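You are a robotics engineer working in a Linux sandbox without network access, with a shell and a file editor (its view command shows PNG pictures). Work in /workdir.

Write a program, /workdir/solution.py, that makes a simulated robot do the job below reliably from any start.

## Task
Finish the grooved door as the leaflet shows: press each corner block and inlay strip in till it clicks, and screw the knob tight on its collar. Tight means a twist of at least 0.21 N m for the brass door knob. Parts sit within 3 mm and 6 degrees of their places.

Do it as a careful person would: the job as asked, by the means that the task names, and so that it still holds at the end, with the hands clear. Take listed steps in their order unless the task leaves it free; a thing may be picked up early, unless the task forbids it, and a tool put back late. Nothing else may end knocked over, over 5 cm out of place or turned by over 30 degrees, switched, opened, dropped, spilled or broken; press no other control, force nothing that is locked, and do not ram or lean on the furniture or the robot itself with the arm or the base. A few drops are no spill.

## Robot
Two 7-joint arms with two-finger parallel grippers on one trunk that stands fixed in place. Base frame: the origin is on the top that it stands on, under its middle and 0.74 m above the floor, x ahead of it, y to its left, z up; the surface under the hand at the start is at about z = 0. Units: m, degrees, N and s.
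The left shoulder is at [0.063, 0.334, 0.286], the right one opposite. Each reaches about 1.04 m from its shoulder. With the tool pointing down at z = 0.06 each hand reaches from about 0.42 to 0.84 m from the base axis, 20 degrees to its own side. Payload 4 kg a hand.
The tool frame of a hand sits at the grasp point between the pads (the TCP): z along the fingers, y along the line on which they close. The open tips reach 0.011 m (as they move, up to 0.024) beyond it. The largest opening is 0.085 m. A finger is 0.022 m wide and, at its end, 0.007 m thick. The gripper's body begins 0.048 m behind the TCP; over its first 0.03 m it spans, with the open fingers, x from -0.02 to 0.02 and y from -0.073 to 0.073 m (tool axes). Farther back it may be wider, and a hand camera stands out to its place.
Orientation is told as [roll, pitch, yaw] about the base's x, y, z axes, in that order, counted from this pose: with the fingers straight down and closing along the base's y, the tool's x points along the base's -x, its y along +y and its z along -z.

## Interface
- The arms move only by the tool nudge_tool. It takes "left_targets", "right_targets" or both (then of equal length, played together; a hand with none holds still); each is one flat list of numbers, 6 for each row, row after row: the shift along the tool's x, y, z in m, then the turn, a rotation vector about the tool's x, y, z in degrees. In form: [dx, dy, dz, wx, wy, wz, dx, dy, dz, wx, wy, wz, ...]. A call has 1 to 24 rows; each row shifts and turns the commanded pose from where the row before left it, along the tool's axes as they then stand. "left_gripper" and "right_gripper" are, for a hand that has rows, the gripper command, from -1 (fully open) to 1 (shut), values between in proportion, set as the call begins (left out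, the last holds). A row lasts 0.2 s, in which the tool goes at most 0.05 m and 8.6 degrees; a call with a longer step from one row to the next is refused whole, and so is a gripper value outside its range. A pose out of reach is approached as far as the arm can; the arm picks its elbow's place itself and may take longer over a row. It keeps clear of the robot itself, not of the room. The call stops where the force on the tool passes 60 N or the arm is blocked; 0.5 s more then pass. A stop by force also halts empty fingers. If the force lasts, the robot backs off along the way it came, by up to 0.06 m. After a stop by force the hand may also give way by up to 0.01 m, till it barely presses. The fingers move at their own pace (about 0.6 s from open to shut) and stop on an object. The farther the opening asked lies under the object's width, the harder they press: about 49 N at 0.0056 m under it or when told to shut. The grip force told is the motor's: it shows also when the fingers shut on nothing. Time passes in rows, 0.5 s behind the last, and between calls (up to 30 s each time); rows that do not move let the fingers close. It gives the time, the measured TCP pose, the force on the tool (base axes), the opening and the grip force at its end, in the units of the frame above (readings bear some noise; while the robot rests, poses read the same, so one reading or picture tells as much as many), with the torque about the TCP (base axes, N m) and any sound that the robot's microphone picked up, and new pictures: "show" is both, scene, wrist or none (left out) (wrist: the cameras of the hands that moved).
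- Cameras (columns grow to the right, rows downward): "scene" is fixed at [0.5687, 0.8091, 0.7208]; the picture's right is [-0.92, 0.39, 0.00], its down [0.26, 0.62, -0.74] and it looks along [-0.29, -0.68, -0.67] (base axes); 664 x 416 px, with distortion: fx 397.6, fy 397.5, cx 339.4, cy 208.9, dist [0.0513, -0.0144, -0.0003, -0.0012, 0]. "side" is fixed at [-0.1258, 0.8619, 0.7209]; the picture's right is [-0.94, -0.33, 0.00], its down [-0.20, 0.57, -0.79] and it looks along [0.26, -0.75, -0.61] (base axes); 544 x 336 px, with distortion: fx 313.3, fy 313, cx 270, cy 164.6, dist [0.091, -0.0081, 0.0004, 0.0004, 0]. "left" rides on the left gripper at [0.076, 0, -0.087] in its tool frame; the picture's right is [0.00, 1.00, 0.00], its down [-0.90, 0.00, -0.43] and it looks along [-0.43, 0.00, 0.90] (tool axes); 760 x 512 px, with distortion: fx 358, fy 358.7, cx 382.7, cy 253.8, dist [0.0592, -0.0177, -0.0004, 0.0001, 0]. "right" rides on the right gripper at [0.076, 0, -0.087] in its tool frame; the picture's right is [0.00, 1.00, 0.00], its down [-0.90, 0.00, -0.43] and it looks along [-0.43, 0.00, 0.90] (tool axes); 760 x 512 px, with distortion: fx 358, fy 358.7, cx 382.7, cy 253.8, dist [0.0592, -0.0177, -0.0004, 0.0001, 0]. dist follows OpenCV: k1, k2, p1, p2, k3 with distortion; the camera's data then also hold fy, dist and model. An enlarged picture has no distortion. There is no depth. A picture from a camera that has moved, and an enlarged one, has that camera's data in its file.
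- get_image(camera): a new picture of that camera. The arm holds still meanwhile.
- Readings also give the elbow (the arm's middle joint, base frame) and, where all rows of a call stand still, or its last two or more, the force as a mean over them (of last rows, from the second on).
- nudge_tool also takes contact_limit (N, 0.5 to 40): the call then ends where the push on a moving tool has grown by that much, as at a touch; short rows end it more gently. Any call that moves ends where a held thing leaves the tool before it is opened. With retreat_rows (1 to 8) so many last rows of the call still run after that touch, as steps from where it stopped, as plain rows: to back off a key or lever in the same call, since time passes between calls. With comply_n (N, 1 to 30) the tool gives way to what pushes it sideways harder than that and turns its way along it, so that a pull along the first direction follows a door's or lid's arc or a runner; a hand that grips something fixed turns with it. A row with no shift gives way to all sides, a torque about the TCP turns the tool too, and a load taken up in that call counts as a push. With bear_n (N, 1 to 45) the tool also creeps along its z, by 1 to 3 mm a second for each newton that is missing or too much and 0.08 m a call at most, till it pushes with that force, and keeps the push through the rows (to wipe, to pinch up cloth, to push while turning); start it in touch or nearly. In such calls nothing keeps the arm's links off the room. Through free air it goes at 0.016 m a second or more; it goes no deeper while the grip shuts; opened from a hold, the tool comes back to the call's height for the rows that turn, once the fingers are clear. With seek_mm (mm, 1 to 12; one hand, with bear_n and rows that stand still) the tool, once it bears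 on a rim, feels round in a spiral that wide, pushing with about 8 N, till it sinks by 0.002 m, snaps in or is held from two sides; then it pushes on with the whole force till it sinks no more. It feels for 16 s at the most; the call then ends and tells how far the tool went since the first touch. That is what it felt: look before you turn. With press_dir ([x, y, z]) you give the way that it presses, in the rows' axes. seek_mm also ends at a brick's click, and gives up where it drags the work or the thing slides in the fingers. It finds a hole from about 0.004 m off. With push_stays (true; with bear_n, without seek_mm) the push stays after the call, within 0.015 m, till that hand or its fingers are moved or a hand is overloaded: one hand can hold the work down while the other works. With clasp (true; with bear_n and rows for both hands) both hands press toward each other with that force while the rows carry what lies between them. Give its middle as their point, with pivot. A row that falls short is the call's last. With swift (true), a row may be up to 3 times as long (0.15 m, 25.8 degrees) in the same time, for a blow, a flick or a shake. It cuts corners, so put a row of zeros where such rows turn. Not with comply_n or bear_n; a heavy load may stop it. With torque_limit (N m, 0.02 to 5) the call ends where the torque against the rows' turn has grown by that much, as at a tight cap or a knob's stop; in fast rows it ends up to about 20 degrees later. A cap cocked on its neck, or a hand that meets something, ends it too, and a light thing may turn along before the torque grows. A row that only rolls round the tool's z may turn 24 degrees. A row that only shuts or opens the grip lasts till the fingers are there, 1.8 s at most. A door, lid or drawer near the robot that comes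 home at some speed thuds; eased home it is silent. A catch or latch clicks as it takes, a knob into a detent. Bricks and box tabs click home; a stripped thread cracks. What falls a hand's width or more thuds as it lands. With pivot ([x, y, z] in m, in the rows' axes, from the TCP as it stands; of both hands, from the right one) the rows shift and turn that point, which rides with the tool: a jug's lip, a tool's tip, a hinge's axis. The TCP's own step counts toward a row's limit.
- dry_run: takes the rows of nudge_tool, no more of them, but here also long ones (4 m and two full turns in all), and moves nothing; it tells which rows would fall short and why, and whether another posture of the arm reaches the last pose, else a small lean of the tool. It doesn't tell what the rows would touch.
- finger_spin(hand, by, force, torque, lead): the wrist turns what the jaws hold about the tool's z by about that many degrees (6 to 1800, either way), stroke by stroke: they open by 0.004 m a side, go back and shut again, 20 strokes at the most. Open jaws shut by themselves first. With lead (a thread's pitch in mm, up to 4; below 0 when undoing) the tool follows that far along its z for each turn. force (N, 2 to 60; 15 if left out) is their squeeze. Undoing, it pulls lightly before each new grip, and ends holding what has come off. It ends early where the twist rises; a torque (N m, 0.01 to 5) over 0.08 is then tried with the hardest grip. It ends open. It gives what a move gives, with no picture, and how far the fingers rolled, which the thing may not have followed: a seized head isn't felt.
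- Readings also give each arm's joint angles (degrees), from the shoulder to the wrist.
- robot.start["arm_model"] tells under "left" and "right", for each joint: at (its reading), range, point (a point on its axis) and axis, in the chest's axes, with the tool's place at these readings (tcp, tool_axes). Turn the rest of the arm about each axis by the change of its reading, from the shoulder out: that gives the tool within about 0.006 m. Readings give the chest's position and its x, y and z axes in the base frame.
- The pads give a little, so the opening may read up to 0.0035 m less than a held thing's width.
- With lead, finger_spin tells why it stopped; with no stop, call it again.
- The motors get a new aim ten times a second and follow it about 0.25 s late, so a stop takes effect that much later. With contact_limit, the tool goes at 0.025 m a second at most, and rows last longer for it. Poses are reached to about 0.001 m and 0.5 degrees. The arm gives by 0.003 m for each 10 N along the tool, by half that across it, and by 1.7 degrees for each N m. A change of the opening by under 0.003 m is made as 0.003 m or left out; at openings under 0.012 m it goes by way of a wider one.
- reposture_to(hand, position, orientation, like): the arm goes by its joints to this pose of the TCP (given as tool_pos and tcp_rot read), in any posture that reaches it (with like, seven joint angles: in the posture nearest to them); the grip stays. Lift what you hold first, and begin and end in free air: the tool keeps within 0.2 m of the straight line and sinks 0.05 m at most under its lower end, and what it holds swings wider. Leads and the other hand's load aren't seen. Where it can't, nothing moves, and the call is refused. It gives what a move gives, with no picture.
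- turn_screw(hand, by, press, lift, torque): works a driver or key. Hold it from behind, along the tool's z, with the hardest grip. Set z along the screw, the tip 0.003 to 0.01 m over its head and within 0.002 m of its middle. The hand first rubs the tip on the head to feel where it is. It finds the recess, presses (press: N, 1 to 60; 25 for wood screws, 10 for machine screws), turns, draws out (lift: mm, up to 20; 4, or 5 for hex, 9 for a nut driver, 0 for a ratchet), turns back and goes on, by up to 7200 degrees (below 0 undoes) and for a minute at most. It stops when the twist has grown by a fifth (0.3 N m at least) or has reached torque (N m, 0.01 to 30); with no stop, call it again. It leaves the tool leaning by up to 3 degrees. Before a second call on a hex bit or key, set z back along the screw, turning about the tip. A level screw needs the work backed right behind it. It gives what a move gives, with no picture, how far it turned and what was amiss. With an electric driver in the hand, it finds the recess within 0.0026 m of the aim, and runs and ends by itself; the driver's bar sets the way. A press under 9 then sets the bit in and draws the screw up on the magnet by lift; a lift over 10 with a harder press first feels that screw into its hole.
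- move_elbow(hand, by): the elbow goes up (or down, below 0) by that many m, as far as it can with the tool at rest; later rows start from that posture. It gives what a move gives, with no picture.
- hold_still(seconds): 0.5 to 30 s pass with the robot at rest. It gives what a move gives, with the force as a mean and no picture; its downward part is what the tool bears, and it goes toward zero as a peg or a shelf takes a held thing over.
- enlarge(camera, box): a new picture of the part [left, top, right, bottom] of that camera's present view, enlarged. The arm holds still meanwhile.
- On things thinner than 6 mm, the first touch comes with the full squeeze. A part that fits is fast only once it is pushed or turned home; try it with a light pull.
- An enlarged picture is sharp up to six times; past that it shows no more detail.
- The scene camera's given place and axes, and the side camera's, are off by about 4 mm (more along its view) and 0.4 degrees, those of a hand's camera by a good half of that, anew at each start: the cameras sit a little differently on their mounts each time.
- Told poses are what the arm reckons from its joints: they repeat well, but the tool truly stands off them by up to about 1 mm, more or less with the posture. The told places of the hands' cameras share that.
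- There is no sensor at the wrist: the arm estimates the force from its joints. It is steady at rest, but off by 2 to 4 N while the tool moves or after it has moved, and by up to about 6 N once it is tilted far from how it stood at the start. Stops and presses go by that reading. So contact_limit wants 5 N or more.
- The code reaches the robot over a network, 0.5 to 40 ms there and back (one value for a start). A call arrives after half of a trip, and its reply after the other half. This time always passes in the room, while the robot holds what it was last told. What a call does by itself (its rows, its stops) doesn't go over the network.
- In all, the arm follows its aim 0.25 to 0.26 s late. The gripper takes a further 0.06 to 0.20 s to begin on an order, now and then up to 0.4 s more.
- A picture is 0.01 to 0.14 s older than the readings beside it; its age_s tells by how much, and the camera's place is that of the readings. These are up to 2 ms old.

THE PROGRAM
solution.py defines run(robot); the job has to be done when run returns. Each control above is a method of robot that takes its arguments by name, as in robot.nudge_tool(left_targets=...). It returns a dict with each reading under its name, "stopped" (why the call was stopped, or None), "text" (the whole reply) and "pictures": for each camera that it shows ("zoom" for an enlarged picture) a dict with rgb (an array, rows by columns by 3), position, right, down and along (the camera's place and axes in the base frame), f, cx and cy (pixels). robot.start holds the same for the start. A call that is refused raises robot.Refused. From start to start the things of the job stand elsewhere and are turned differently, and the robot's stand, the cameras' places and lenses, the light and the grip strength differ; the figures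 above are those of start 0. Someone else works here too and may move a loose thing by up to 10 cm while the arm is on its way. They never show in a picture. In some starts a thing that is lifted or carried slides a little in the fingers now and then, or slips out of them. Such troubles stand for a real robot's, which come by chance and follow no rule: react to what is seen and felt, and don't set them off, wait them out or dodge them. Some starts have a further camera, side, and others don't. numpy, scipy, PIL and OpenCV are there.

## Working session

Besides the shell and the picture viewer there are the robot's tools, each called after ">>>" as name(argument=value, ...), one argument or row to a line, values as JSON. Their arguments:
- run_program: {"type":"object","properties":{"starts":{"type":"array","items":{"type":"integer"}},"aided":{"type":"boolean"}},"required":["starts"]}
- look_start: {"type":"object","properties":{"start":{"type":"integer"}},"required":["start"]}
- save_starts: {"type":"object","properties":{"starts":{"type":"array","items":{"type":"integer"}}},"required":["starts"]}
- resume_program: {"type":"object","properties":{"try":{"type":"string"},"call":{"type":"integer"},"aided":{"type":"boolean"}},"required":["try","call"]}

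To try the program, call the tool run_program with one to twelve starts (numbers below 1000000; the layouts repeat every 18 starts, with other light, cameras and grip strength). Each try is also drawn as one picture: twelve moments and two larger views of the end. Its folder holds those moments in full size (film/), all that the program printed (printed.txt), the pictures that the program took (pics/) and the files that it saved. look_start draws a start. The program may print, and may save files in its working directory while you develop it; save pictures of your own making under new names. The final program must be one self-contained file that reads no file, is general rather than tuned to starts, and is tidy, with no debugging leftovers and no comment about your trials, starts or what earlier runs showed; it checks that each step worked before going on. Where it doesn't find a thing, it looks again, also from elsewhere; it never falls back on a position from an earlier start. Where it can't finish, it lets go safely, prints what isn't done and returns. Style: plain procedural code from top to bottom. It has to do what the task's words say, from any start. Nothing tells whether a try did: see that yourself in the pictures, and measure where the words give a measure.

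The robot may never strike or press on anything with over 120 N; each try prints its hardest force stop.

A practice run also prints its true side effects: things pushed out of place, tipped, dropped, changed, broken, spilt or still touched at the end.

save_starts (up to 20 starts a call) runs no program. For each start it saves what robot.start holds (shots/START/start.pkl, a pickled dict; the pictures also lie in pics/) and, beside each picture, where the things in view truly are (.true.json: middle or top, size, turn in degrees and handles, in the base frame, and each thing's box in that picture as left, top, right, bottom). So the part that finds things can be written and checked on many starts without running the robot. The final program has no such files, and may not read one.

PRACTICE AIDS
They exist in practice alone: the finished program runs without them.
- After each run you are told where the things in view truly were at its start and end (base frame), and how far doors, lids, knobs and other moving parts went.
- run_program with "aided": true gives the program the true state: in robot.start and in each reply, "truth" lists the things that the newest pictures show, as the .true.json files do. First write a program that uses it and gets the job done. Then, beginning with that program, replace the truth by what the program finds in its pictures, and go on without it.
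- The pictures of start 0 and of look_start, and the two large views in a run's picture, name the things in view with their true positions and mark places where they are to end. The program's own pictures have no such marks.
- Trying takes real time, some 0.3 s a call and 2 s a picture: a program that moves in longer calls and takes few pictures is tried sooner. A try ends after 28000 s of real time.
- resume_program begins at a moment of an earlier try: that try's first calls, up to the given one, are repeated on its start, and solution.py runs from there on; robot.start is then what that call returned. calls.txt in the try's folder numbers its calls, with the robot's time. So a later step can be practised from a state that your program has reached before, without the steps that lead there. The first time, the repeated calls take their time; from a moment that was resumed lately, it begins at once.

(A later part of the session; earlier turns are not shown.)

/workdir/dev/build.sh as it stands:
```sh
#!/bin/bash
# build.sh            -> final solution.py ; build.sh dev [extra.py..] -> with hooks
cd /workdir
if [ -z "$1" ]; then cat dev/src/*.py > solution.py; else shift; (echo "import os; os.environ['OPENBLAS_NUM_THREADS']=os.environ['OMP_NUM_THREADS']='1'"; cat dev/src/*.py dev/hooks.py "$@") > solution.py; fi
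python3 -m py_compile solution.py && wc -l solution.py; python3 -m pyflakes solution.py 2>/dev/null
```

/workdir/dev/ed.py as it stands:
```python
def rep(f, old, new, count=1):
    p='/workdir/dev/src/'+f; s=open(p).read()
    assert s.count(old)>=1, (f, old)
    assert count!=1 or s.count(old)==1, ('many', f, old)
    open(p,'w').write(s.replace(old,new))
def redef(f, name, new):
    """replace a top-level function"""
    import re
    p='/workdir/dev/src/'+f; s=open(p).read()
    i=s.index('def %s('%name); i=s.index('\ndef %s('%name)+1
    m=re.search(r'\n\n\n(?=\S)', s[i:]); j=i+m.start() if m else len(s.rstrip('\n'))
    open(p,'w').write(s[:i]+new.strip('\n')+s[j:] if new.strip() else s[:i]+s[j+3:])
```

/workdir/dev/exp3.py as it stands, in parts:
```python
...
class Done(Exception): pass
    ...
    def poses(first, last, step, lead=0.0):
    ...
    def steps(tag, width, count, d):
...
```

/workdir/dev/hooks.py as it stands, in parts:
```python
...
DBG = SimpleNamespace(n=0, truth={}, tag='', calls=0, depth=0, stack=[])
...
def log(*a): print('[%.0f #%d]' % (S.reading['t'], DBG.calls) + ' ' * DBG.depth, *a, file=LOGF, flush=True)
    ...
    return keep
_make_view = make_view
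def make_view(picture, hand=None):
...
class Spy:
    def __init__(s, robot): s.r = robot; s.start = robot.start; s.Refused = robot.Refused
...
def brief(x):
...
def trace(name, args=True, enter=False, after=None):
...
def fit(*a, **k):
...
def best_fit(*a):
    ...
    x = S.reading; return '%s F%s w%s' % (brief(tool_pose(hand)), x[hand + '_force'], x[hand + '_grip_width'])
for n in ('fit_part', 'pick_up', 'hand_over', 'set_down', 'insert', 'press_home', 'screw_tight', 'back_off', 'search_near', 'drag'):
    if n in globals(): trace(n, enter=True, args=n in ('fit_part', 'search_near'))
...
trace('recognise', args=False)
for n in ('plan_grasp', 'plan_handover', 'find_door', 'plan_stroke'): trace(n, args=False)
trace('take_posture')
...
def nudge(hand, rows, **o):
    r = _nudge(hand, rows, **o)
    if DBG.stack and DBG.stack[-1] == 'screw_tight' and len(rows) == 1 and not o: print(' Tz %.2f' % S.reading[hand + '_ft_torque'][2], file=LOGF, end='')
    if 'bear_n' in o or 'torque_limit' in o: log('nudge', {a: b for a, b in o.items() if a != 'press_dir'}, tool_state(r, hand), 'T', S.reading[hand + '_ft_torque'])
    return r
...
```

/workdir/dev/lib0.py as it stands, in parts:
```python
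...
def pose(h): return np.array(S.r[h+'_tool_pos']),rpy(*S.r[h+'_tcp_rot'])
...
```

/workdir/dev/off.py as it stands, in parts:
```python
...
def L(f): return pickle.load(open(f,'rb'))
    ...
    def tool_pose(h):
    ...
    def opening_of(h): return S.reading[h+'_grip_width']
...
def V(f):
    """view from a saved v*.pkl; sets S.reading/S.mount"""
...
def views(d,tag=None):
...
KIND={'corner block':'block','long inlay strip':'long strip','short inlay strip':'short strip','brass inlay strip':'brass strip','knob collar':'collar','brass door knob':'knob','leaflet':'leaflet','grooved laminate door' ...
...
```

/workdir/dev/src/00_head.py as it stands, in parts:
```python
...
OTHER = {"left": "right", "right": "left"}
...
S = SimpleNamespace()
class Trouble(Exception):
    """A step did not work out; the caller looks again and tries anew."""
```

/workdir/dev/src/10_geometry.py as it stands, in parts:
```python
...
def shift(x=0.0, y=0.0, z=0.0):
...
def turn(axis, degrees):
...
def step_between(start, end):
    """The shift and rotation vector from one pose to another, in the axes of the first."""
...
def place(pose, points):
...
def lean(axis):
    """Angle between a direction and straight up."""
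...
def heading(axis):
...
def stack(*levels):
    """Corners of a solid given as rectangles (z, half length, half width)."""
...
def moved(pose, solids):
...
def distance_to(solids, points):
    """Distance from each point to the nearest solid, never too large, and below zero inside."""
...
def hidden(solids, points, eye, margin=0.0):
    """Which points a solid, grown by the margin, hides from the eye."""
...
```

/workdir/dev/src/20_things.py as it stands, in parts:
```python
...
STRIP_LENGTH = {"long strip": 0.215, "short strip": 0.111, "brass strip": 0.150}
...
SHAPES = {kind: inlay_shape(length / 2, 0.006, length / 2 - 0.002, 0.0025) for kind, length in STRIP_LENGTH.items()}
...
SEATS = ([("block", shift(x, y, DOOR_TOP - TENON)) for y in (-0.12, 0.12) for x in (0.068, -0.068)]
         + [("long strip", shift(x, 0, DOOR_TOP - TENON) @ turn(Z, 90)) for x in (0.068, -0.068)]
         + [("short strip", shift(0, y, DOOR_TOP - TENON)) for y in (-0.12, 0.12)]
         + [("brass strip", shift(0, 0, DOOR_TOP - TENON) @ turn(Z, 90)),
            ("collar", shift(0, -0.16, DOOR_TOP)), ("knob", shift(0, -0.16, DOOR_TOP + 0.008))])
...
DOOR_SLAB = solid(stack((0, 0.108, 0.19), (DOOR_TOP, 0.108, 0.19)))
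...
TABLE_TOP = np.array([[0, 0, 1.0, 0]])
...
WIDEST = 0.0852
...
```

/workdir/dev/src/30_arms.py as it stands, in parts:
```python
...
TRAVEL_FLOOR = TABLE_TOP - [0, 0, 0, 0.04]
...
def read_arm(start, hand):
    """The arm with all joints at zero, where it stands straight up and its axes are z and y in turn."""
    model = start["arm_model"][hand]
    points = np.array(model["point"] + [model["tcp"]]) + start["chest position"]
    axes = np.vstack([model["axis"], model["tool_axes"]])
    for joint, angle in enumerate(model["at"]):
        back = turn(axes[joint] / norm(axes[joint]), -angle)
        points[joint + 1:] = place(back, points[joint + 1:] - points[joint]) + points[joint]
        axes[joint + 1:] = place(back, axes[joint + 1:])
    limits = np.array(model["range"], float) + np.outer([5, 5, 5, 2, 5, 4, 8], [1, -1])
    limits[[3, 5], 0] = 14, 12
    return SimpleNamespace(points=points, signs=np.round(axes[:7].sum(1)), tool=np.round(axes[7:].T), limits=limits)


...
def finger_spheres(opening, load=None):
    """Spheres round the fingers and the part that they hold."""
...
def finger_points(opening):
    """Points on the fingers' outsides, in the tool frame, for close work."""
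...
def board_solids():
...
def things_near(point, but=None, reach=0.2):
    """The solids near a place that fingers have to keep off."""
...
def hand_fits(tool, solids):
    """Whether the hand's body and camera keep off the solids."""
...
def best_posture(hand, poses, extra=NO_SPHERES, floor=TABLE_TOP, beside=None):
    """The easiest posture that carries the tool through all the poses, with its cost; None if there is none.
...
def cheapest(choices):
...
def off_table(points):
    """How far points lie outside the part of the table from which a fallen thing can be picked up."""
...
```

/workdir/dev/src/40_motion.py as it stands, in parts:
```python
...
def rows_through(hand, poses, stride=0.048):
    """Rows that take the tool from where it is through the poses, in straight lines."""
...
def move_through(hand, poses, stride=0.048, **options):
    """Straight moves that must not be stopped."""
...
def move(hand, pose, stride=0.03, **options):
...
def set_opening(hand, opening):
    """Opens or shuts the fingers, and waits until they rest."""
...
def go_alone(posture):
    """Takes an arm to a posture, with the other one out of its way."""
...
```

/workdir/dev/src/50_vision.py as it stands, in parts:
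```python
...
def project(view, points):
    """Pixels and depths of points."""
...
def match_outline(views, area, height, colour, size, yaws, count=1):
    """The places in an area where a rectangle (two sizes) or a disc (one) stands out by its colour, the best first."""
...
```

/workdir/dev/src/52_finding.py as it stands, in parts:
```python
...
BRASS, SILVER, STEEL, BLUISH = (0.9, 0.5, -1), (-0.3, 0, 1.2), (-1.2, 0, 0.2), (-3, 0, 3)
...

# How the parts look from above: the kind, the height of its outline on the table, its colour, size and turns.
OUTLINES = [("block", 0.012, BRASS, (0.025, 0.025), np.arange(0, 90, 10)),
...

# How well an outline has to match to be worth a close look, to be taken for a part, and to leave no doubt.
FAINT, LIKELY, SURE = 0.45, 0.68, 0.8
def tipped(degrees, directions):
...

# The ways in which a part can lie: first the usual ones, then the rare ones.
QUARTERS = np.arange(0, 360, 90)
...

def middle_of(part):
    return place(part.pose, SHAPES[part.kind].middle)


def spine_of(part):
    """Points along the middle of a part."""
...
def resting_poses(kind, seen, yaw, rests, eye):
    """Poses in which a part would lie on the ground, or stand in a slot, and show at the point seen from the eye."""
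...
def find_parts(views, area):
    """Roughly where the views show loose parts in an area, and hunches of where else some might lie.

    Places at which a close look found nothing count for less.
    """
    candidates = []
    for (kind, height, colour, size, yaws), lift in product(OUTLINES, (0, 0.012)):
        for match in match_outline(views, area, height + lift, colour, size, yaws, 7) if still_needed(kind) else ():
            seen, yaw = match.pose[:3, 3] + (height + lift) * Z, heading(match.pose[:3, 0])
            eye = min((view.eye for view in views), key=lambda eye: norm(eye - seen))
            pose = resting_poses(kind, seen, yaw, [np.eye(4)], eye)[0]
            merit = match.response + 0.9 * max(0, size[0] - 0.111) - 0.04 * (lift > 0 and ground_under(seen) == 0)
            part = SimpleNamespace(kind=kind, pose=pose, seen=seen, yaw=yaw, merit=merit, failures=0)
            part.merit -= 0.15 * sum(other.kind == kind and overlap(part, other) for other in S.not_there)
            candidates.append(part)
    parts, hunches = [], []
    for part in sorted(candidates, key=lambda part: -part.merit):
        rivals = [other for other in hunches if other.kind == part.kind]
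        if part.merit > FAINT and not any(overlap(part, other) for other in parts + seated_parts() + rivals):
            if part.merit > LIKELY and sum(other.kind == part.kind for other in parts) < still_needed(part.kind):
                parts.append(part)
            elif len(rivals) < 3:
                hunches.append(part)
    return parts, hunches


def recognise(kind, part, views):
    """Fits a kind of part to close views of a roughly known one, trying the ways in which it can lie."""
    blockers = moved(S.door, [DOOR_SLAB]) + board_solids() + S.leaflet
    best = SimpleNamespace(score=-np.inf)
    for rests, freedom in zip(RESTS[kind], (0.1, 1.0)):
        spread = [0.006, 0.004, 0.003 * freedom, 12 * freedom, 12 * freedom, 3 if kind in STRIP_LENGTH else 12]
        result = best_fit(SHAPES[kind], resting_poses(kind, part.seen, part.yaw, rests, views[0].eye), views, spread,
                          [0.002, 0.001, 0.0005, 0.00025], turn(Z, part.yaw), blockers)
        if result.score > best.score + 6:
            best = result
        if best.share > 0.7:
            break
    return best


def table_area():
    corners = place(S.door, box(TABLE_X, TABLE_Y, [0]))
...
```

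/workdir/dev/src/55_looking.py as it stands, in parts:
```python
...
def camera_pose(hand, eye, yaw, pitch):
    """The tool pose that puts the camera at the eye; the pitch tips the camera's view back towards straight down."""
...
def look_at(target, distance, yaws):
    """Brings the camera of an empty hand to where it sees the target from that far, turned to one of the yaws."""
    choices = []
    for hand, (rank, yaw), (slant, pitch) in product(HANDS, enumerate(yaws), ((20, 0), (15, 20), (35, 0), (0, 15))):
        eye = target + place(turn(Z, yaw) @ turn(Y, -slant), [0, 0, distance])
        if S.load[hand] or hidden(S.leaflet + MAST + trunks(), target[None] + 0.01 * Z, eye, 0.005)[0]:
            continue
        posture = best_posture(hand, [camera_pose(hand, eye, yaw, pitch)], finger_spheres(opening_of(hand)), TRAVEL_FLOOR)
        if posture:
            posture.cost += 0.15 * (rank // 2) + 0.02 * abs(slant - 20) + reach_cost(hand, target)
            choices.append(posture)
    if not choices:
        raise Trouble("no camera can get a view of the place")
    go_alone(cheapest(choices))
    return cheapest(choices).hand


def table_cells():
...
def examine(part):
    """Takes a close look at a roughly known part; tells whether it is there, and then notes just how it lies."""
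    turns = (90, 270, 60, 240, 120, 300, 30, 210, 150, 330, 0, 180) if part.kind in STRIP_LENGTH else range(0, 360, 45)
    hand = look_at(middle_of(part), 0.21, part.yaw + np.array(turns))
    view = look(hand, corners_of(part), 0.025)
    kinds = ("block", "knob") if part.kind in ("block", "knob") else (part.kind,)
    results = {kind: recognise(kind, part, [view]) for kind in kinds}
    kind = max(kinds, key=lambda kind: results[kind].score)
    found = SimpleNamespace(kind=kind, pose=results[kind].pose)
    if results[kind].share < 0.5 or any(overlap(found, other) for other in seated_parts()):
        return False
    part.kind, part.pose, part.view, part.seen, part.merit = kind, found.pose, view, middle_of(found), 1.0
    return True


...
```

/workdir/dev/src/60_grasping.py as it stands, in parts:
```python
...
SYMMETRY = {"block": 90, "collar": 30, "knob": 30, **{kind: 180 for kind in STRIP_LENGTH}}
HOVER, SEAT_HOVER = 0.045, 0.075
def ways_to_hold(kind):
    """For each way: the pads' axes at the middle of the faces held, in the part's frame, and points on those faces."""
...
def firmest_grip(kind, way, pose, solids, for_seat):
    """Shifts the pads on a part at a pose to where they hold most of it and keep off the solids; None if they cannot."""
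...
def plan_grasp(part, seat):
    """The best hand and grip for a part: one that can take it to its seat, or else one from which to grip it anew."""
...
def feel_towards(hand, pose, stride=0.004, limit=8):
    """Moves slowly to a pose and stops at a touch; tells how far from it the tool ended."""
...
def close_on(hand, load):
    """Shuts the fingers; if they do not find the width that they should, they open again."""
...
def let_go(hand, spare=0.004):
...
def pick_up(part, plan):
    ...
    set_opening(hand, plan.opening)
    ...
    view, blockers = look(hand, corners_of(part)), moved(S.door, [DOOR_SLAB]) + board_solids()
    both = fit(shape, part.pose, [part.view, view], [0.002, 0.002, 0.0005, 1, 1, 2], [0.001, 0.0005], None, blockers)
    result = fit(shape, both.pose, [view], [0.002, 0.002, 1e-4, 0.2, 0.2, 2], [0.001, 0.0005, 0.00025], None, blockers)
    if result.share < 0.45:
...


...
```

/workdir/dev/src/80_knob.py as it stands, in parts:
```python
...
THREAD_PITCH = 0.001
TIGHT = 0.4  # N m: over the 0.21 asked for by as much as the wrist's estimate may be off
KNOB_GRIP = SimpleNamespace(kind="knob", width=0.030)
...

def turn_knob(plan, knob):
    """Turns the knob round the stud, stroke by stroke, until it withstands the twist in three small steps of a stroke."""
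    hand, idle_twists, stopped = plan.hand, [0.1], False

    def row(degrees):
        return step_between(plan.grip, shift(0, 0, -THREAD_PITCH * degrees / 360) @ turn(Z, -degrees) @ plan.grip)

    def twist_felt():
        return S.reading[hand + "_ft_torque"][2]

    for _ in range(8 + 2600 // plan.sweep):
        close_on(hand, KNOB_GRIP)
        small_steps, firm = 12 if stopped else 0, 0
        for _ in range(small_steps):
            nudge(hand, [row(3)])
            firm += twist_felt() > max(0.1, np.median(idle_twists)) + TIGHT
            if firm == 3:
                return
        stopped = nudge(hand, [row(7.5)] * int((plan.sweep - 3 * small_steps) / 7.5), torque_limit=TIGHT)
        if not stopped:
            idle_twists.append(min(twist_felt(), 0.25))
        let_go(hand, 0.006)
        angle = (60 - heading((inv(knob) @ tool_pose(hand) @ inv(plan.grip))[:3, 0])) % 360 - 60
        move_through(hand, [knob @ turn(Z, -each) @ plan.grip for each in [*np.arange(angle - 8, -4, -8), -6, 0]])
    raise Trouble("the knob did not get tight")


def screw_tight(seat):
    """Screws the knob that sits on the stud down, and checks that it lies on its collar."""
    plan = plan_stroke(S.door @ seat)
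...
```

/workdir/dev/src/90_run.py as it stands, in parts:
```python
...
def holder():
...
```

View /tmp/a.png

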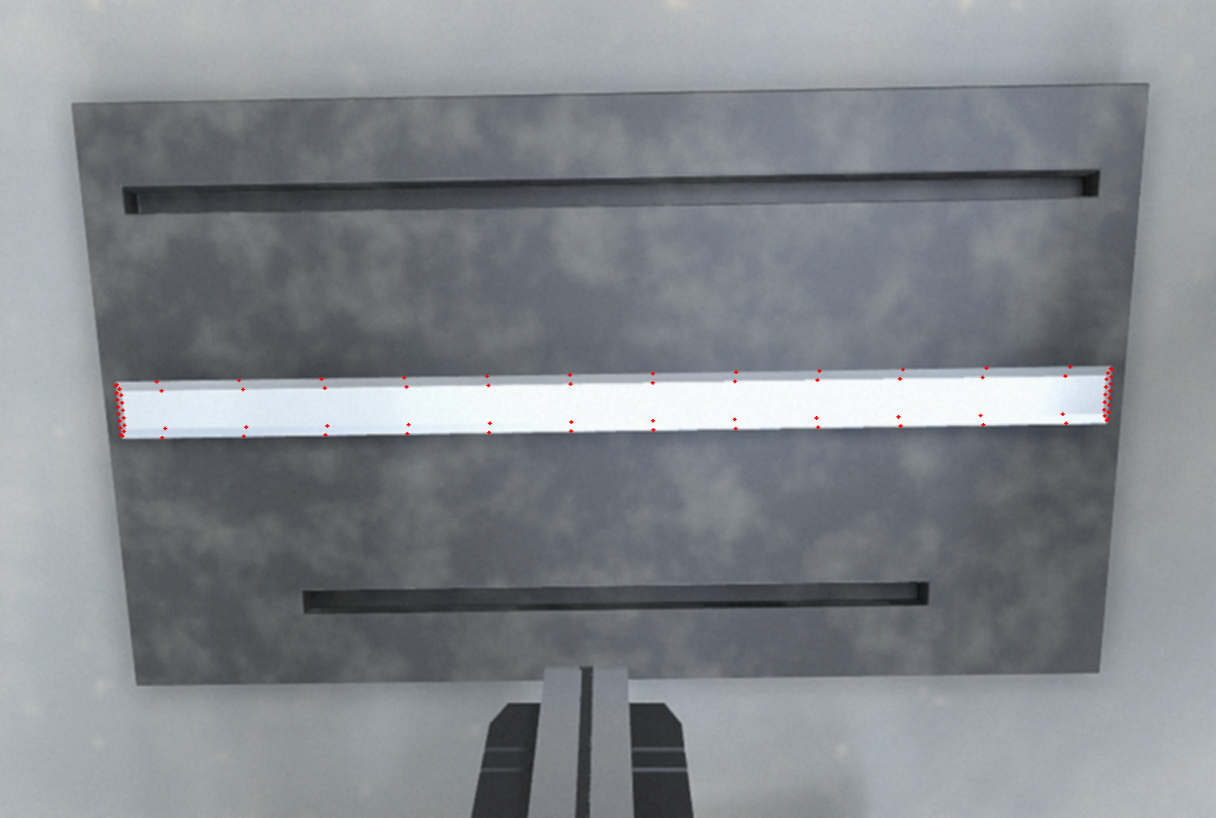

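```bash
cd /workdir
cat > dev/trec.py <<'E'
exec(open('/workdir/dev/off.py').read())
half=int(sys.argv[1]); only=sys.argv[2:] 
if not os.path.exists('/tmp/exlist.pkl'):
    lst=[]; seen=set()
    for d in sorted(glob.glob('runs/01[26-9]_start*')+glob.glob('runs/0[2-9]?_start*')):
        for f in sorted(glob.glob(d+'/v*.pkl')):
            x=L(f)
            if not x['tag'].endswith('examine') or not x['truth']: continue
            v=V(f); ts=[t for t in v.truth if KIND[t['name']] in SHAPES]
            if not ts: continue
            dist=lambda t: norm(project(v,np.array([t['centre']]))[0][0]-np.array(v.rgb.shape[1::-1])/2)
            t=min(ts,key=dist)
            key=(d,t['name'],tuple(np.round(np.array(t['centre'][:2])/0.02)),t['tilt']//10)
            if dist(t)>130 or key in seen or hidden(v.blockers,np.array([t['centre']]),v.eye,0.008)[0]: continue
            seen.add(key); lst.append((f,t))
    pickle.dump(lst,open('/tmp/exlist.pkl','wb'))
lst=L('/tmp/exlist.pkl'); bad=0; n=0; t0=time.time()
for i,(f,t) in enumerate(lst):
    kind=KIND[t['name']]
    if i%2!=half or (only and kind.split()[-1] not in only): continue
    odd=t['tilt'] not in (0,37) and kind not in STRIP_LENGTH
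    v=V(f); rng=np.random.default_rng(i)
    for rep in range(4 if odd else 1):
        yaw=t['yaw']+(90 if t['size'][1]>t['size'][0]*2 else 0)
        part=SimpleNamespace(kind=kind,seen=np.array(t['centre'])+[*rng.normal(0,0.003 if odd else 0.002,2),0.003],yaw=yaw+rng.normal(0,1.2 if kind in STRIP_LENGTH else 5)+(rng.uniform(0,90) if odd else 0))
        r=recognise(kind,part,[v]); e=(place(r.pose,SHAPES[kind].middle)-t['centre'])*1e3; tilt=lean(r.pose[:3,2])
        if kind=='collar': tilt=min(tilt,180-tilt); t['tilt']=min(t['tilt'],180-t['tilt'])
        ok=np.abs(e).max()<2.2 and abs(tilt-t['tilt'])<5 and r.share>0.5; n+=1; bad+=not ok
        if not ok: print(f[5:],kind,'tilt',t['tilt'],'->%.0f'%tilt,e.round(1),'share %.2f'%r.share)
print('n',n,'bad',bad,'%.0fs'%(time.time()-t0))
E
cat dev/par.sh; rm -f /tmp/exlist.pkl; time python3 dev/trec.py 0 none; time dev/par.sh dev/trec.py
```

```text
#!/bin/bash
export OMP_NUM_THREADS=1 OPENBLAS_NUM_THREADS=1; cd /workdir
(python3 $1 0 > /tmp/a.txt 2>&1 &  python3 $1 1 > /tmp/b.txt 2>&1; wait); cat /tmp/a.txt /tmp/b.txt
n 0 bad 0 0s
016_start40/v030.pkl block tilt 180 ->37 [ 1.4 -0.2  0.9] share 0.49
016_start40/v030.pkl block tilt 180 ->33 [ 0.1  0.1 -1.2] share 0.50
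016_start40/v036.pkl block tilt 90 ->28 [ 1.2  4.4 -4. ] share 0.33
016_start40/v036.pkl block tilt 90 ->27 [ 1.2  4.4 -3.6] share 0.33
016_start40/v036.pkl block tilt 90 ->56 [ 3.9  1.4 -0.6] share 0.31
016_start48/v053.pkl block tilt 90 ->37 [-0.5 -0.4 -6.9] share 0.41
016_start48/v053.pkl block tilt 90 ->37 [-0.1 -0.6 -8. ] share 0.42
016_start50/v050.pkl block tilt 90 ->82 [ 1.1 -0.2  0.6] share 0.59
n 122 bad 8 29s
016_start40/v033.pkl block tilt 90 ->23 [ 2.8  0.2 -3. ] share 0.31
016_start40/v072.pkl block tilt 90 ->27 [ 0.3  4.4 -3.6] share 0.33
016_start40/v072.pkl block tilt 90 ->56 [ 3.2  1.2 -1. ] share 0.30
016_start40/v072.pkl block tilt 90 ->56 [ 3.1  1.2 -0.8] share 0.30
016_start40/v332.pkl long strip tilt 90 ->91 [-2.   0.1  0.1] share 0.49
016_start48/v069.pkl block tilt 90 ->42 [ 1.1 -0.5 -0.9] share 0.41
016_start48/v069.pkl block tilt 90 ->40 [ 1.   0.3 -1. ] share 0.39
016_start50/v047.pkl block tilt 139 ->41 [ 1.4 -1.9 -3. ] share 0.67
016_start50/v047.pkl block tilt 139 ->40 [ 1.7 -1.6 -4.1] share 0.69
016_start50/v142.pkl block tilt 90 ->38 [-1.9  0.5 -3.2] share 0.26
016_start50/v142.pkl block tilt 90 ->58 [2.8 0.7 0.4] share 0.37
016_start50/v142.pkl block tilt 90 ->60 [2.8 1.5 1.7] share 0.36
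n 122 bad 12 37s
real	0m16.121s
user	0m10.694s
sys	0m3.702s

real	0m37.377s
user	1m5.815s
sys	0m0.497s
```

```bash
cd /workdir && python3 - <<'E'
exec(open('dev/ed.py').read())
s=open('dev/src/52_finding.py').read()
i=s.index("# The ways in which a part can lie"); j=s.index("def middle_of")
s=s[:i]+'''# The ways in which a part can lie: flat on the ground, the usual ways first, and last propped on something.
FINE, COARSE = np.arange(0, 360, 22.5), np.arange(0, 360, 45)
STRIP_RESTS = [[turn(X, roll) for roll in rolls] for rolls in ((0, 90, -90, 180), (62, -62), (30, -30, 90, -90, 135, -135))]
RESTS = {"block": [[np.eye(4), turn(X, 180)] + tipped(37, COARSE[::2]),
                   tipped(0, FINE[1:4]) + tipped(180, FINE[1:4]) + tipped(37, FINE) + tipped(90, FINE),
                   tipped(20, COARSE) + tipped(65, COARSE) + tipped(135, FINE) + tipped(160, COARSE)
                   + [pose @ turn(Z, 45) for pose in tipped(30, COARSE) + tipped(150, COARSE)]],
         "knob": [[np.eye(4), turn(X, 180)], tipped(90, FINE), tipped(30, COARSE) + tipped(65, FINE) + tipped(130, COARSE)],
         "collar": [[np.eye(4)], tipped(25, COARSE) + tipped(50, COARSE) + tipped(85, COARSE)],
         **{kind: STRIP_RESTS for kind in STRIP_LENGTH}}


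'''+s[j:]
open('dev/src/52_finding.py','w').write(s)
redef('52_finding.py','recognise','''
def recognise(kind, part, views):
    """Fits a kind of part to close views of a roughly known one, trying the ways in which it can lie."""
    blockers = moved(S.door, [DOOR_SLAB]) + board_solids() + S.leaflet
    best = None
    for rests in RESTS[kind]:
        propped = rests is RESTS[kind][-1]
        spread = [0.006, 0.004, *([0.003, 12, 12] if propped else [0.0003, 1.2, 1.2]), 3 if kind in STRIP_LENGTH else 12]
        result = best_fit(SHAPES[kind], resting_poses(kind, part.seen, part.yaw, rests, views[0].eye), views, spread,
                          [0.002, 0.001, 0.0005, 0.00025], turn(Z, part.yaw), blockers)
        if not best or (result.score > best.score + 6 and result.share > best.share + 0.1 * propped):
            best, result.propped = result, propped
        if best.share > 0.7:
            break
    return best
''')
E
rm -f /tmp/exlist.pkl; python3 dev/trec.py 0 none; dev/par.sh dev/trec.py
```

```text
n 0 bad 0 0s
n 122 bad 0 39s
n 122 bad 0 65s
```

```bash
cd /workdir && python3 - <<'E'
exec(open('dev/ed.py').read())
rep('55_looking.py','''    part.kind, part.pose, part.view, part.seen, part.merit = kind, found.pose, view, middle_of(found), 1.0
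''','''    part.kind, part.pose, part.view, part.seen, part.merit = kind, found.pose, view, middle_of(found), 1.0
    part.propped = results[kind].propped
''')
rep('60_grasping.py','''    both = fit(shape, part.pose, [part.view, view], [0.002, 0.002, 0.0005, 1, 1, 2], [0.001, 0.0005], None, blockers)
''','''    spread = [0.003, 0.003, 0.004, 4, 4, 3] if part.propped else [0.002, 0.002, 0.0005, 1, 1, 2]
    both = fit(shape, part.pose, [part.view, view], spread, [0.002, 0.001, 0.0005][not part.propped:], None, blockers)
''')
rep('55_looking.py','''        posture = best_posture(hand, [camera_pose(hand, eye, yaw, pitch)], finger_spheres(opening_of(hand)), TRAVEL_FLOOR)
''','''        posture = best_posture(hand, [camera_pose(hand, eye, yaw, pitch)], finger_spheres(WIDEST), TRAVEL_FLOOR)
''')
rep('55_looking.py','''    go_alone(cheapest(choices))
    return cheapest(choices).hand
''','''    posture = cheapest(choices)
    go_alone(posture)
    set_opening(posture.hand, WIDEST)
    return posture.hand
''')
rep('30_arms.py','''    limits[[3, 5], 0] = 14, 12
''','''    limits[0], limits[[3, 5], 0] = (-145, 145), (14, 12)
''')
E
cat > dev/t6.py <<'E'
exec(open('/workdir/dev/off.py').read())
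def group(d):
    out=[]; last=None
    for f in sorted(glob.glob(d+'/v*.pkl')):
        t=L(f)['tag']
        if t.endswith(('survey','search_near')):
            if t!=last: out.append([])
            out[-1].append(f)
        last=t
    return out
G={d:group('runs/016_start%d'%d) for d in (48,50,40)}
for d,gs in G.items():
    for g in gs[1:][:4]+gs[5:][-3:]:
        vs=[V(f) for f in g[:14]]; S.not_there=[]
        tr={tuple(t['centre']):t for v in vs for t in v.truth if t['name']=='corner block' and t['tilt']>50}
        for c,t in tr.items():
            area=np.array(c[:2])[:,None]+[-0.12,0.12]; line=''
            for o in [("block", 0.012, BRASS, (0.025, 0.025), np.arange(0, 90, 10)),("block", 0.016, BRASS, (0.025, 0.016), np.arange(0, 180, 15)),("block", 0.020, BRASS, (0.025, 0.013), np.arange(0, 180, 15)),("block", 0.014, BRASS, (0.021,), [0])]:
                ms=match_outline(vs,area,*o[1:],3); k=[i for i,m in enumerate(ms) if norm(m.pose[:2,3]-c[:2])<0.015]
                line+='  %s/%.2f'%('#%d %.2f %.0fmm'%(k[0],ms[k[0]].response,1e3*norm(ms[k[0]].pose[:2,3]-c[:2])) if k else '-', max([m.response for i,m in enumerate(ms) if i not in k]))
            print(d,g[0][-8:],len(g),c,t['tilt'],line)
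E
python3 dev/t6.py; python3 - <<'E'
import pickle
print(pickle.load(open('/workdir/shots/0/start.pkl','rb'))['arm_model']['left']['range'])
E
```

```text
48 v067.pkl 2 (0.155, 0.025, 0.012) 90   #1 0.69 3mm/0.71  #0 0.86 3mm/0.72  #0 0.85 2mm/0.69  #0 0.89 2mm/0.73
48 v072.pkl 20 (0.155, 0.025, 0.012) 90   #0 0.64 3mm/0.59  #0 0.81 2mm/0.69  #0 0.83 2mm/0.67  #0 0.90 0mm/0.69
48 v095.pkl 28 (0.155, 0.025, 0.012) 90   #0 0.63 3mm/0.54  #0 0.80 4mm/0.64  #0 0.80 3mm/0.66  #0 0.85 0mm/0.66
48 v210.pkl 28 (0.155, 0.025, 0.012) 90   #1 0.58 3mm/0.69  #0 0.80 2mm/0.72  #0 0.82 2mm/0.68  #0 0.86 2mm/0.75
48 v241.pkl 2 (0.155, 0.025, 0.012) 90   -/0.74  -/0.76  -/0.76  -/0.77
48 v246.pkl 20 (0.155, 0.025, 0.012) 90   #1 0.67 2mm/0.72  #0 0.85 2mm/0.72  #0 0.82 0mm/0.70  #0 0.89 2mm/0.75
50 v045.pkl 2 (0.199, 0.117, 0.013) 139   #0 0.87 2mm/0.37  #0 0.87 3mm/0.57  #0 0.80 4mm/0.57  #0 0.92 3mm/0.53
50 v088.pkl 2 (0.14, -0.008, 0.012) 90   #0 0.65 4mm/0.38  #0 0.84 3mm/0.61  #0 0.89 3mm/0.65  #0 0.88 2mm/0.52
50 v099.pkl 29 (0.14, -0.008, 0.012) 90   #0 0.66 4mm/0.39  #0 0.82 2mm/0.60  #0 0.87 3mm/0.57  #0 0.88 2mm/0.59
50 v270.pkl 2 (0.141, -0.009, 0.012) 90   #0 0.69 6mm/0.42  #0 0.84 4mm/0.63  #0 0.87 4mm/0.66  #0 0.90 4mm/0.59
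50 v275.pkl 2 (0.141, -0.009, 0.012) 90   #0 0.68 6mm/0.41  #0 0.85 4mm/0.59  #0 0.88 4mm/0.64  #0 0.89 2mm/0.52
50 v277.pkl 54 (0.141, -0.009, 0.012) 90   #0 0.57 4mm/0.35  #0 0.80 2mm/0.57  #0 0.82 3mm/0.56  #0 0.86 2mm/0.61
40 v028.pkl 2 (0.143, -0.253, 0.008) 180   #0 0.96 0mm/0.91  #1 0.84 2mm/0.85  #1 0.75 6mm/0.77  #1 0.90 0mm/0.94
[[-175.0, 175.0], [-126.0, 126.0], [-175.0, 175.0], [2.0, 145.0], [-175.0, 175.0], [-117.0, 117.0], [-175.0, 175.0]]
```

```bash
cd /workdir && python3 - <<'E'
exec(open('dev/ed.py').read())
s=open('dev/src/52_finding.py').read()
i=s.index("# How the parts look from above"); j=s.index("# How well an outline")
s=s[:i]+'''# How the parts look from above: the kind, a bonus for outlines that little else shares, the height of the outline
# on the table, its colour, size and turns.
OUTLINES = [("block", 0, 0.012, BRASS, (0.025, 0.025), np.arange(0, 90, 10)),
            ("block", -0.1, 0.014, BRASS, (0.021,), [0]),
            ("knob", 0, 0.022, BRASS, (0.031,), [0]),
            ("collar", 0, 0.006, STEEL, (0.035,), [0]),
            ("collar", 0, 0.007, BLUISH, (0.035,), [0]),
            ("long strip", 0.094, 0.011, SILVER, (0.215, 0.014), np.arange(0, 180, 2.5)),
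            ("short strip", 0, 0.011, SILVER, (0.111, 0.014), np.arange(0, 180, 4)),
            ("brass strip", 0.035, 0.011, BRASS, (0.150, 0.014), np.arange(0, 180, 3))]

'''+s[j:]
s=s.replace("for (kind, height, colour, size, yaws), lift in","for (kind, bonus, height, colour, size, yaws), lift in")
s=s.replace("match.response + 0.9 * max(0, size[0] - 0.111) - 0.04","match.response + bonus - 0.04")
open('dev/src/52_finding.py','w').write(s)
E
cat > dev/t6.py <<'E'
exec(open('/workdir/dev/off.py').read())
v=V('runs/016_start40/v036.pkl'); seat=SEATS[S.done][1]
S.loose=[p for p in S.loose if norm(p.pose[:2,3]-[.147,-.005])>0.02]
for xy in [(0.147,-0.005),(0.5,-0.12),(0.33,-0.34),(0.46,0.3)]:
    line=''; t=time.time()
    for yaw in range(0,360,45):
        part=SimpleNamespace(kind='block',pose=shift(*xy,0.012)@turn(Z,yaw)@turn(X,90),failures=1)
        p=plan_grasp(part,seat)
        line+='  %s'%('%s %.1f off %.0f'%(p.hand[0],p.cost,lean(-p.load.grip[2,:3])) if p else None)
    print(xy,line,'%.1fs'%(time.time()-t))
part=SimpleNamespace(kind='block',pose=shift(0.5,-0.12,0.012)@turn(X,90),failures=1)
for way in ways_to_hold('block'):
    slant, off_top = lean(-(part.pose @ way.frame)[:3, 2]), lean(-way.frame[:3, 2])
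    if slant<62:
        print('%.0f %.0f'%(slant,off_top),[ (g and round(g.cost,2)) for g in (firmest_grip('block',way,part.pose,[TABLE_TOP],d) for d in (True,False))])
E
python3 dev/t6.py
```

```text
(0.147, -0.005)   l 9.7 off 45  l 8.8 off 45  r 8.0 off 45  r 8.2 off 45  r 9.3 off 45  r 11.8 off 120  r 12.0 off 105  r 11.6 off 120 1.4s
(0.5, -0.12)   r 9.5 off 45  None  None  None  None  None  None  r 14.4 off 60 2.8s
(0.33, -0.34)   r 11.5 off 75  r 11.7 off 90  r 8.7 off 45  r 8.6 off 45  r 8.5 off 45  l 9.2 off 45  r 11.1 off 105  r 11.0 off 105 1.7s
(0.46, 0.3)   l 10.9 off 45  l 11.9 off 105  l 12.1 off 90  l 11.9 off 90  l 9.6 off 45  l 10.6 off 45  r 10.2 off 45  r 10.4 off 45 1.2s
60 30 [np.float64(1.67), np.float64(0.62)]
45 45 [None, np.float64(0.59)]
30 60 [None, np.float64(0.57)]
15 75 [np.float64(1.75), np.float64(0.52)]
0 90 [np.float64(1.38), np.float64(0.51)]
15 105 [np.float64(1.26), np.float64(0.52)]
30 120 [np.float64(0.82), np.float64(0.57)]
45 135 [np.float64(0.59), np.float64(0.59)]
60 150 [np.float64(0.62), np.float64(0.62)]
```

```bash
cd /workdir && python3 - <<'E'
exec(open('dev/ed.py').read())
redef('60_grasping.py','set_down','''
def plan_laying(hand, rest):
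    """The posture in which a hand best lays its load on a free spot in a rest, with a view to the next grip; or None."""
    load, shape, cells, choices = S.load[hand], SHAPES[S.load[hand].kind], table_cells(), []
    solids = [planes for planes in things_near(S.door[:3, 3], reach=1.0) if planes is not TABLE_TOP]
    room = np.minimum(distance_to(solids, cells), -off_table(cells) - 0.02)
    cells = cells[np.argsort(norm(cells - tool_pose(hand)[:3, 3], axis=1) - 10 * np.minimum(room, 0.05))]
    for attempt in range(600):
        axes = turn(Z, S.random.uniform(0, 360)) @ rest
        cell = cells[S.random.integers(min(len(cells), 30 + attempt))]
        pose = shift(*(cell - place(axes, shape.middle))[:2], -place(axes, shape.corners)[:, 2].min()) @ axes
        part, tool = SimpleNamespace(kind=load.kind, pose=pose, failures=1), pose @ inv(load.grip)
        fingers = place(tool, finger_points(load.width + 0.012))
        if distance_to(solids, np.vstack([fingers, spine_of(part)])).min() < 0.012 or fingers[:, 2].min() < -0.001:
            continue
        posture = hand_fits(tool, solids) and best_posture(hand, [shift(0, 0, HOVER) @ tool, tool, tool @ shift(0, 0, -HOVER)])
        if posture:
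            next_grasp = plan_grasp(part, SEATS[S.done][1])
            posture.cost += 2 * next_grasp.cost if next_grasp else 100
            choices.append(posture)
        if len(choices) == 20:
            break
    return cheapest(choices)


def set_down(hand):
    """Lays the held part on a free spot, as nearly upright as the grip allows."""
    load = S.load[hand]
    if load.kind in STRIP_LENGTH:
        rests = [turn(X, roll) for roll in (90, -90, 180, 0)]
    else:
        rests = [np.eye(4)] + [turn(X, 90) @ turn(Z, yaw) for yaw in range(0, 360, SYMMETRY[load.kind])] + [turn(X, 180)]
    plan = next(filter(None, (plan_laying(hand, rest) for rest in rests if lean(-(rest @ inv(load.grip))[:3, 2]) < 56)), None)
    if not plan:
        raise Trouble("no free spot for the %s" % load.kind)
    go_alone(plan)
    move(hand, shift(0, 0, 0.012) @ plan.poses[1])
    feel_towards(hand, plan.poses[1], 0.002, 6)
    part = SimpleNamespace(kind=load.kind, pose=tool_pose(hand) @ load.grip, merit=1.0, failures=0)
    part.seen, part.yaw = middle_of(part), heading(part.pose[:3, 0] if abs(part.pose[2, 0]) < 0.7 else part.pose[:3, 1])
    S.loose.append(part)
    let_go(hand, 0.006)
    move(hand, plan.poses[2])
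''')
redef('80_knob.py','turn_knob','''
def turn_knob(plan, knob):
    """Turns the knob round the stud, stroke by stroke, until it withstands the twist through several small steps."""
    hand, stopped = plan.hand, False

    def row(degrees):
        return step_between(plan.grip, shift(0, 0, -THREAD_PITCH * degrees / 360) @ turn(Z, -degrees) @ plan.grip)

    def twist_in_step():
        nudge(hand, [row(3)])
        return S.reading[hand + "_ft_torque"][2]

    def turn_back():
        angle = (60 - heading((inv(knob) @ tool_pose(hand) @ inv(plan.grip))[:3, 0])) % 360 - 60
        move_through(hand, [knob @ turn(Z, -each) @ plan.grip for each in [*np.arange(angle - 8, -4, -8), -6, 0]])

    idle_twist = np.mean([twist_in_step() for _ in range(12)])
    for _ in range(8 + 2600 // plan.sweep):
        turn_back()
        close_on(hand, KNOB_GRIP)
        twists = []
        while stopped and len(twists) < 12:
            twists.append(twist_in_step() - idle_twist)
            if sum(twists[-6:]) / 6 > TIGHT:
                return
        stopped = nudge(hand, [row(7.5)] * int((plan.sweep - 3 * len(twists)) / 7.5), torque_limit=TIGHT)
        let_go(hand, 0.006)
    raise Trouble("the knob did not get tight")
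''')
s=open('dev/hooks.py').read()
s=s.replace("_make_view = make_view","""def _trouble(self, *a):
    Exception.__init__(self, *a); self.told = 1; log('X', sys._getframe(1).f_code.co_name, 'TROUBLE', *a)
Trouble.__init__ = _trouble
_make_view = make_view""",1)
s=s.replace("for n in ('plan_grasp', 'plan_handover', 'find_door', 'plan_stroke'): trace(n, args=False)","""for n in ('plan_handover', 'find_door', 'plan_stroke', 'plan_laying'): trace(n, args=False)
_plan_grasp = plan_grasp
def plan_grasp(*a):
    r = _plan_grasp(*a)
    if not DBG.stack or DBG.stack[-1] not in ('plan_laying', 'drag'): log('< plan_grasp ->', brief(r))
    return r""")
s=s.replace("end='')","end='\\n' if 0 else '')") if 0 else s
s=s.replace("""    if DBG.stack and DBG.stack[-1] == 'screw_tight' and len(rows) == 1 and not o: print(' Tz %.2f' % S.reading[hand + '_ft_torque'][2], file=LOGF, end='')
""","")
open('dev/hooks.py','w').write(s)
E
cat > dev/t6.py <<'E'
exec(open('/workdir/dev/off.py').read())
for f in ('016_start40/v032','016_start40/v035','016_start40/v038','016_start50/v049'):
    v=V('runs/%s.pkl'%f); hand=holder(); load=S.load[hand]
    rests = [np.eye(4)] + [turn(X, 90) @ turn(Z, yaw) for yaw in range(0, 360, SYMMETRY[load.kind])] + [turn(X, 180)]
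    t=time.time()
    for rest in rests:
        if lean(-(rest @ inv(load.grip))[:3, 2]) < 56:
            p=plan_laying(hand,rest); print(f,hand,lean(rest[:3,2]),p and (p.cost,p.poses[1][:3,3]),time.time()-t)
E
python3 dev/t6.py
```

```text
016_start40/v032 right 89.99999999999999 (np.float64(17.498849932543834), array([ 0.0721, -0.1357,  0.027 ])) 5.505144119262695
016_start40/v032 right 180.0 (np.float64(25.50562266612444), array([ 0.1038, -0.2278,  0.0262])) 6.946300506591797
016_start40/v035 right 89.99999999999999 (np.float64(17.74606146644724), array([0.0831, 0.1642, 0.0279])) 4.024541139602661
016_start40/v038 right 89.99999999999999 (np.float64(18.648108086332993), array([0.1127, 0.1392, 0.0286])) 4.220480918884277
016_start50/v049 left 89.99999999999999 (np.float64(19.73769384200703), array([0.1833, 0.1938, 0.0277])) 5.568715572357178
```

```bash
cd /workdir
cat > dev/chaos.py <<'E'
# ---- dev only: drop the load on purpose now and then
CH = SimpleNamespace(rng=None, count={})
_move_through = move_through
def move_through(hand, poses, stride=0.048, **options):
    if CH.rng is None: CH.rng = np.random.default_rng(int(abs(S.reading['left_tool_pos'][0]) * 1e4 + S.lens['left'].focal[0] * 100))
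    caller = sys._getframe(1).f_code.co_name
    load = S.load[hand]
    if load and load is not KNOB_GRIP and caller == 'travel' and not S.load[OTHER[hand]] and CH.count.get(S.done, 0) < 1 and CH.rng.random() < 0.7:
        rows = rows_through(hand, poses, stride)
        if len(rows) > 3:
            CH.count[S.done] = CH.count.get(S.done, 0) + 1
            k = int(CH.rng.integers(1, len(rows)))
            nudge(hand, rows[:k])
            nudge(hand, rows[k:k + 2], **{hand + '_gripper': float(1 - 2 * (load.width + 0.012) / WIDEST)})
            log('CHAOS drop', load.kind, tool_pose(hand)[:3, 3])
            set_opening(hand, 0)
            raise Trouble('chaos')
    _move_through(hand, poses, stride, **options)
E
dev/build.sh dev dev/chaos.py
```

```text
2031 solution.py
```

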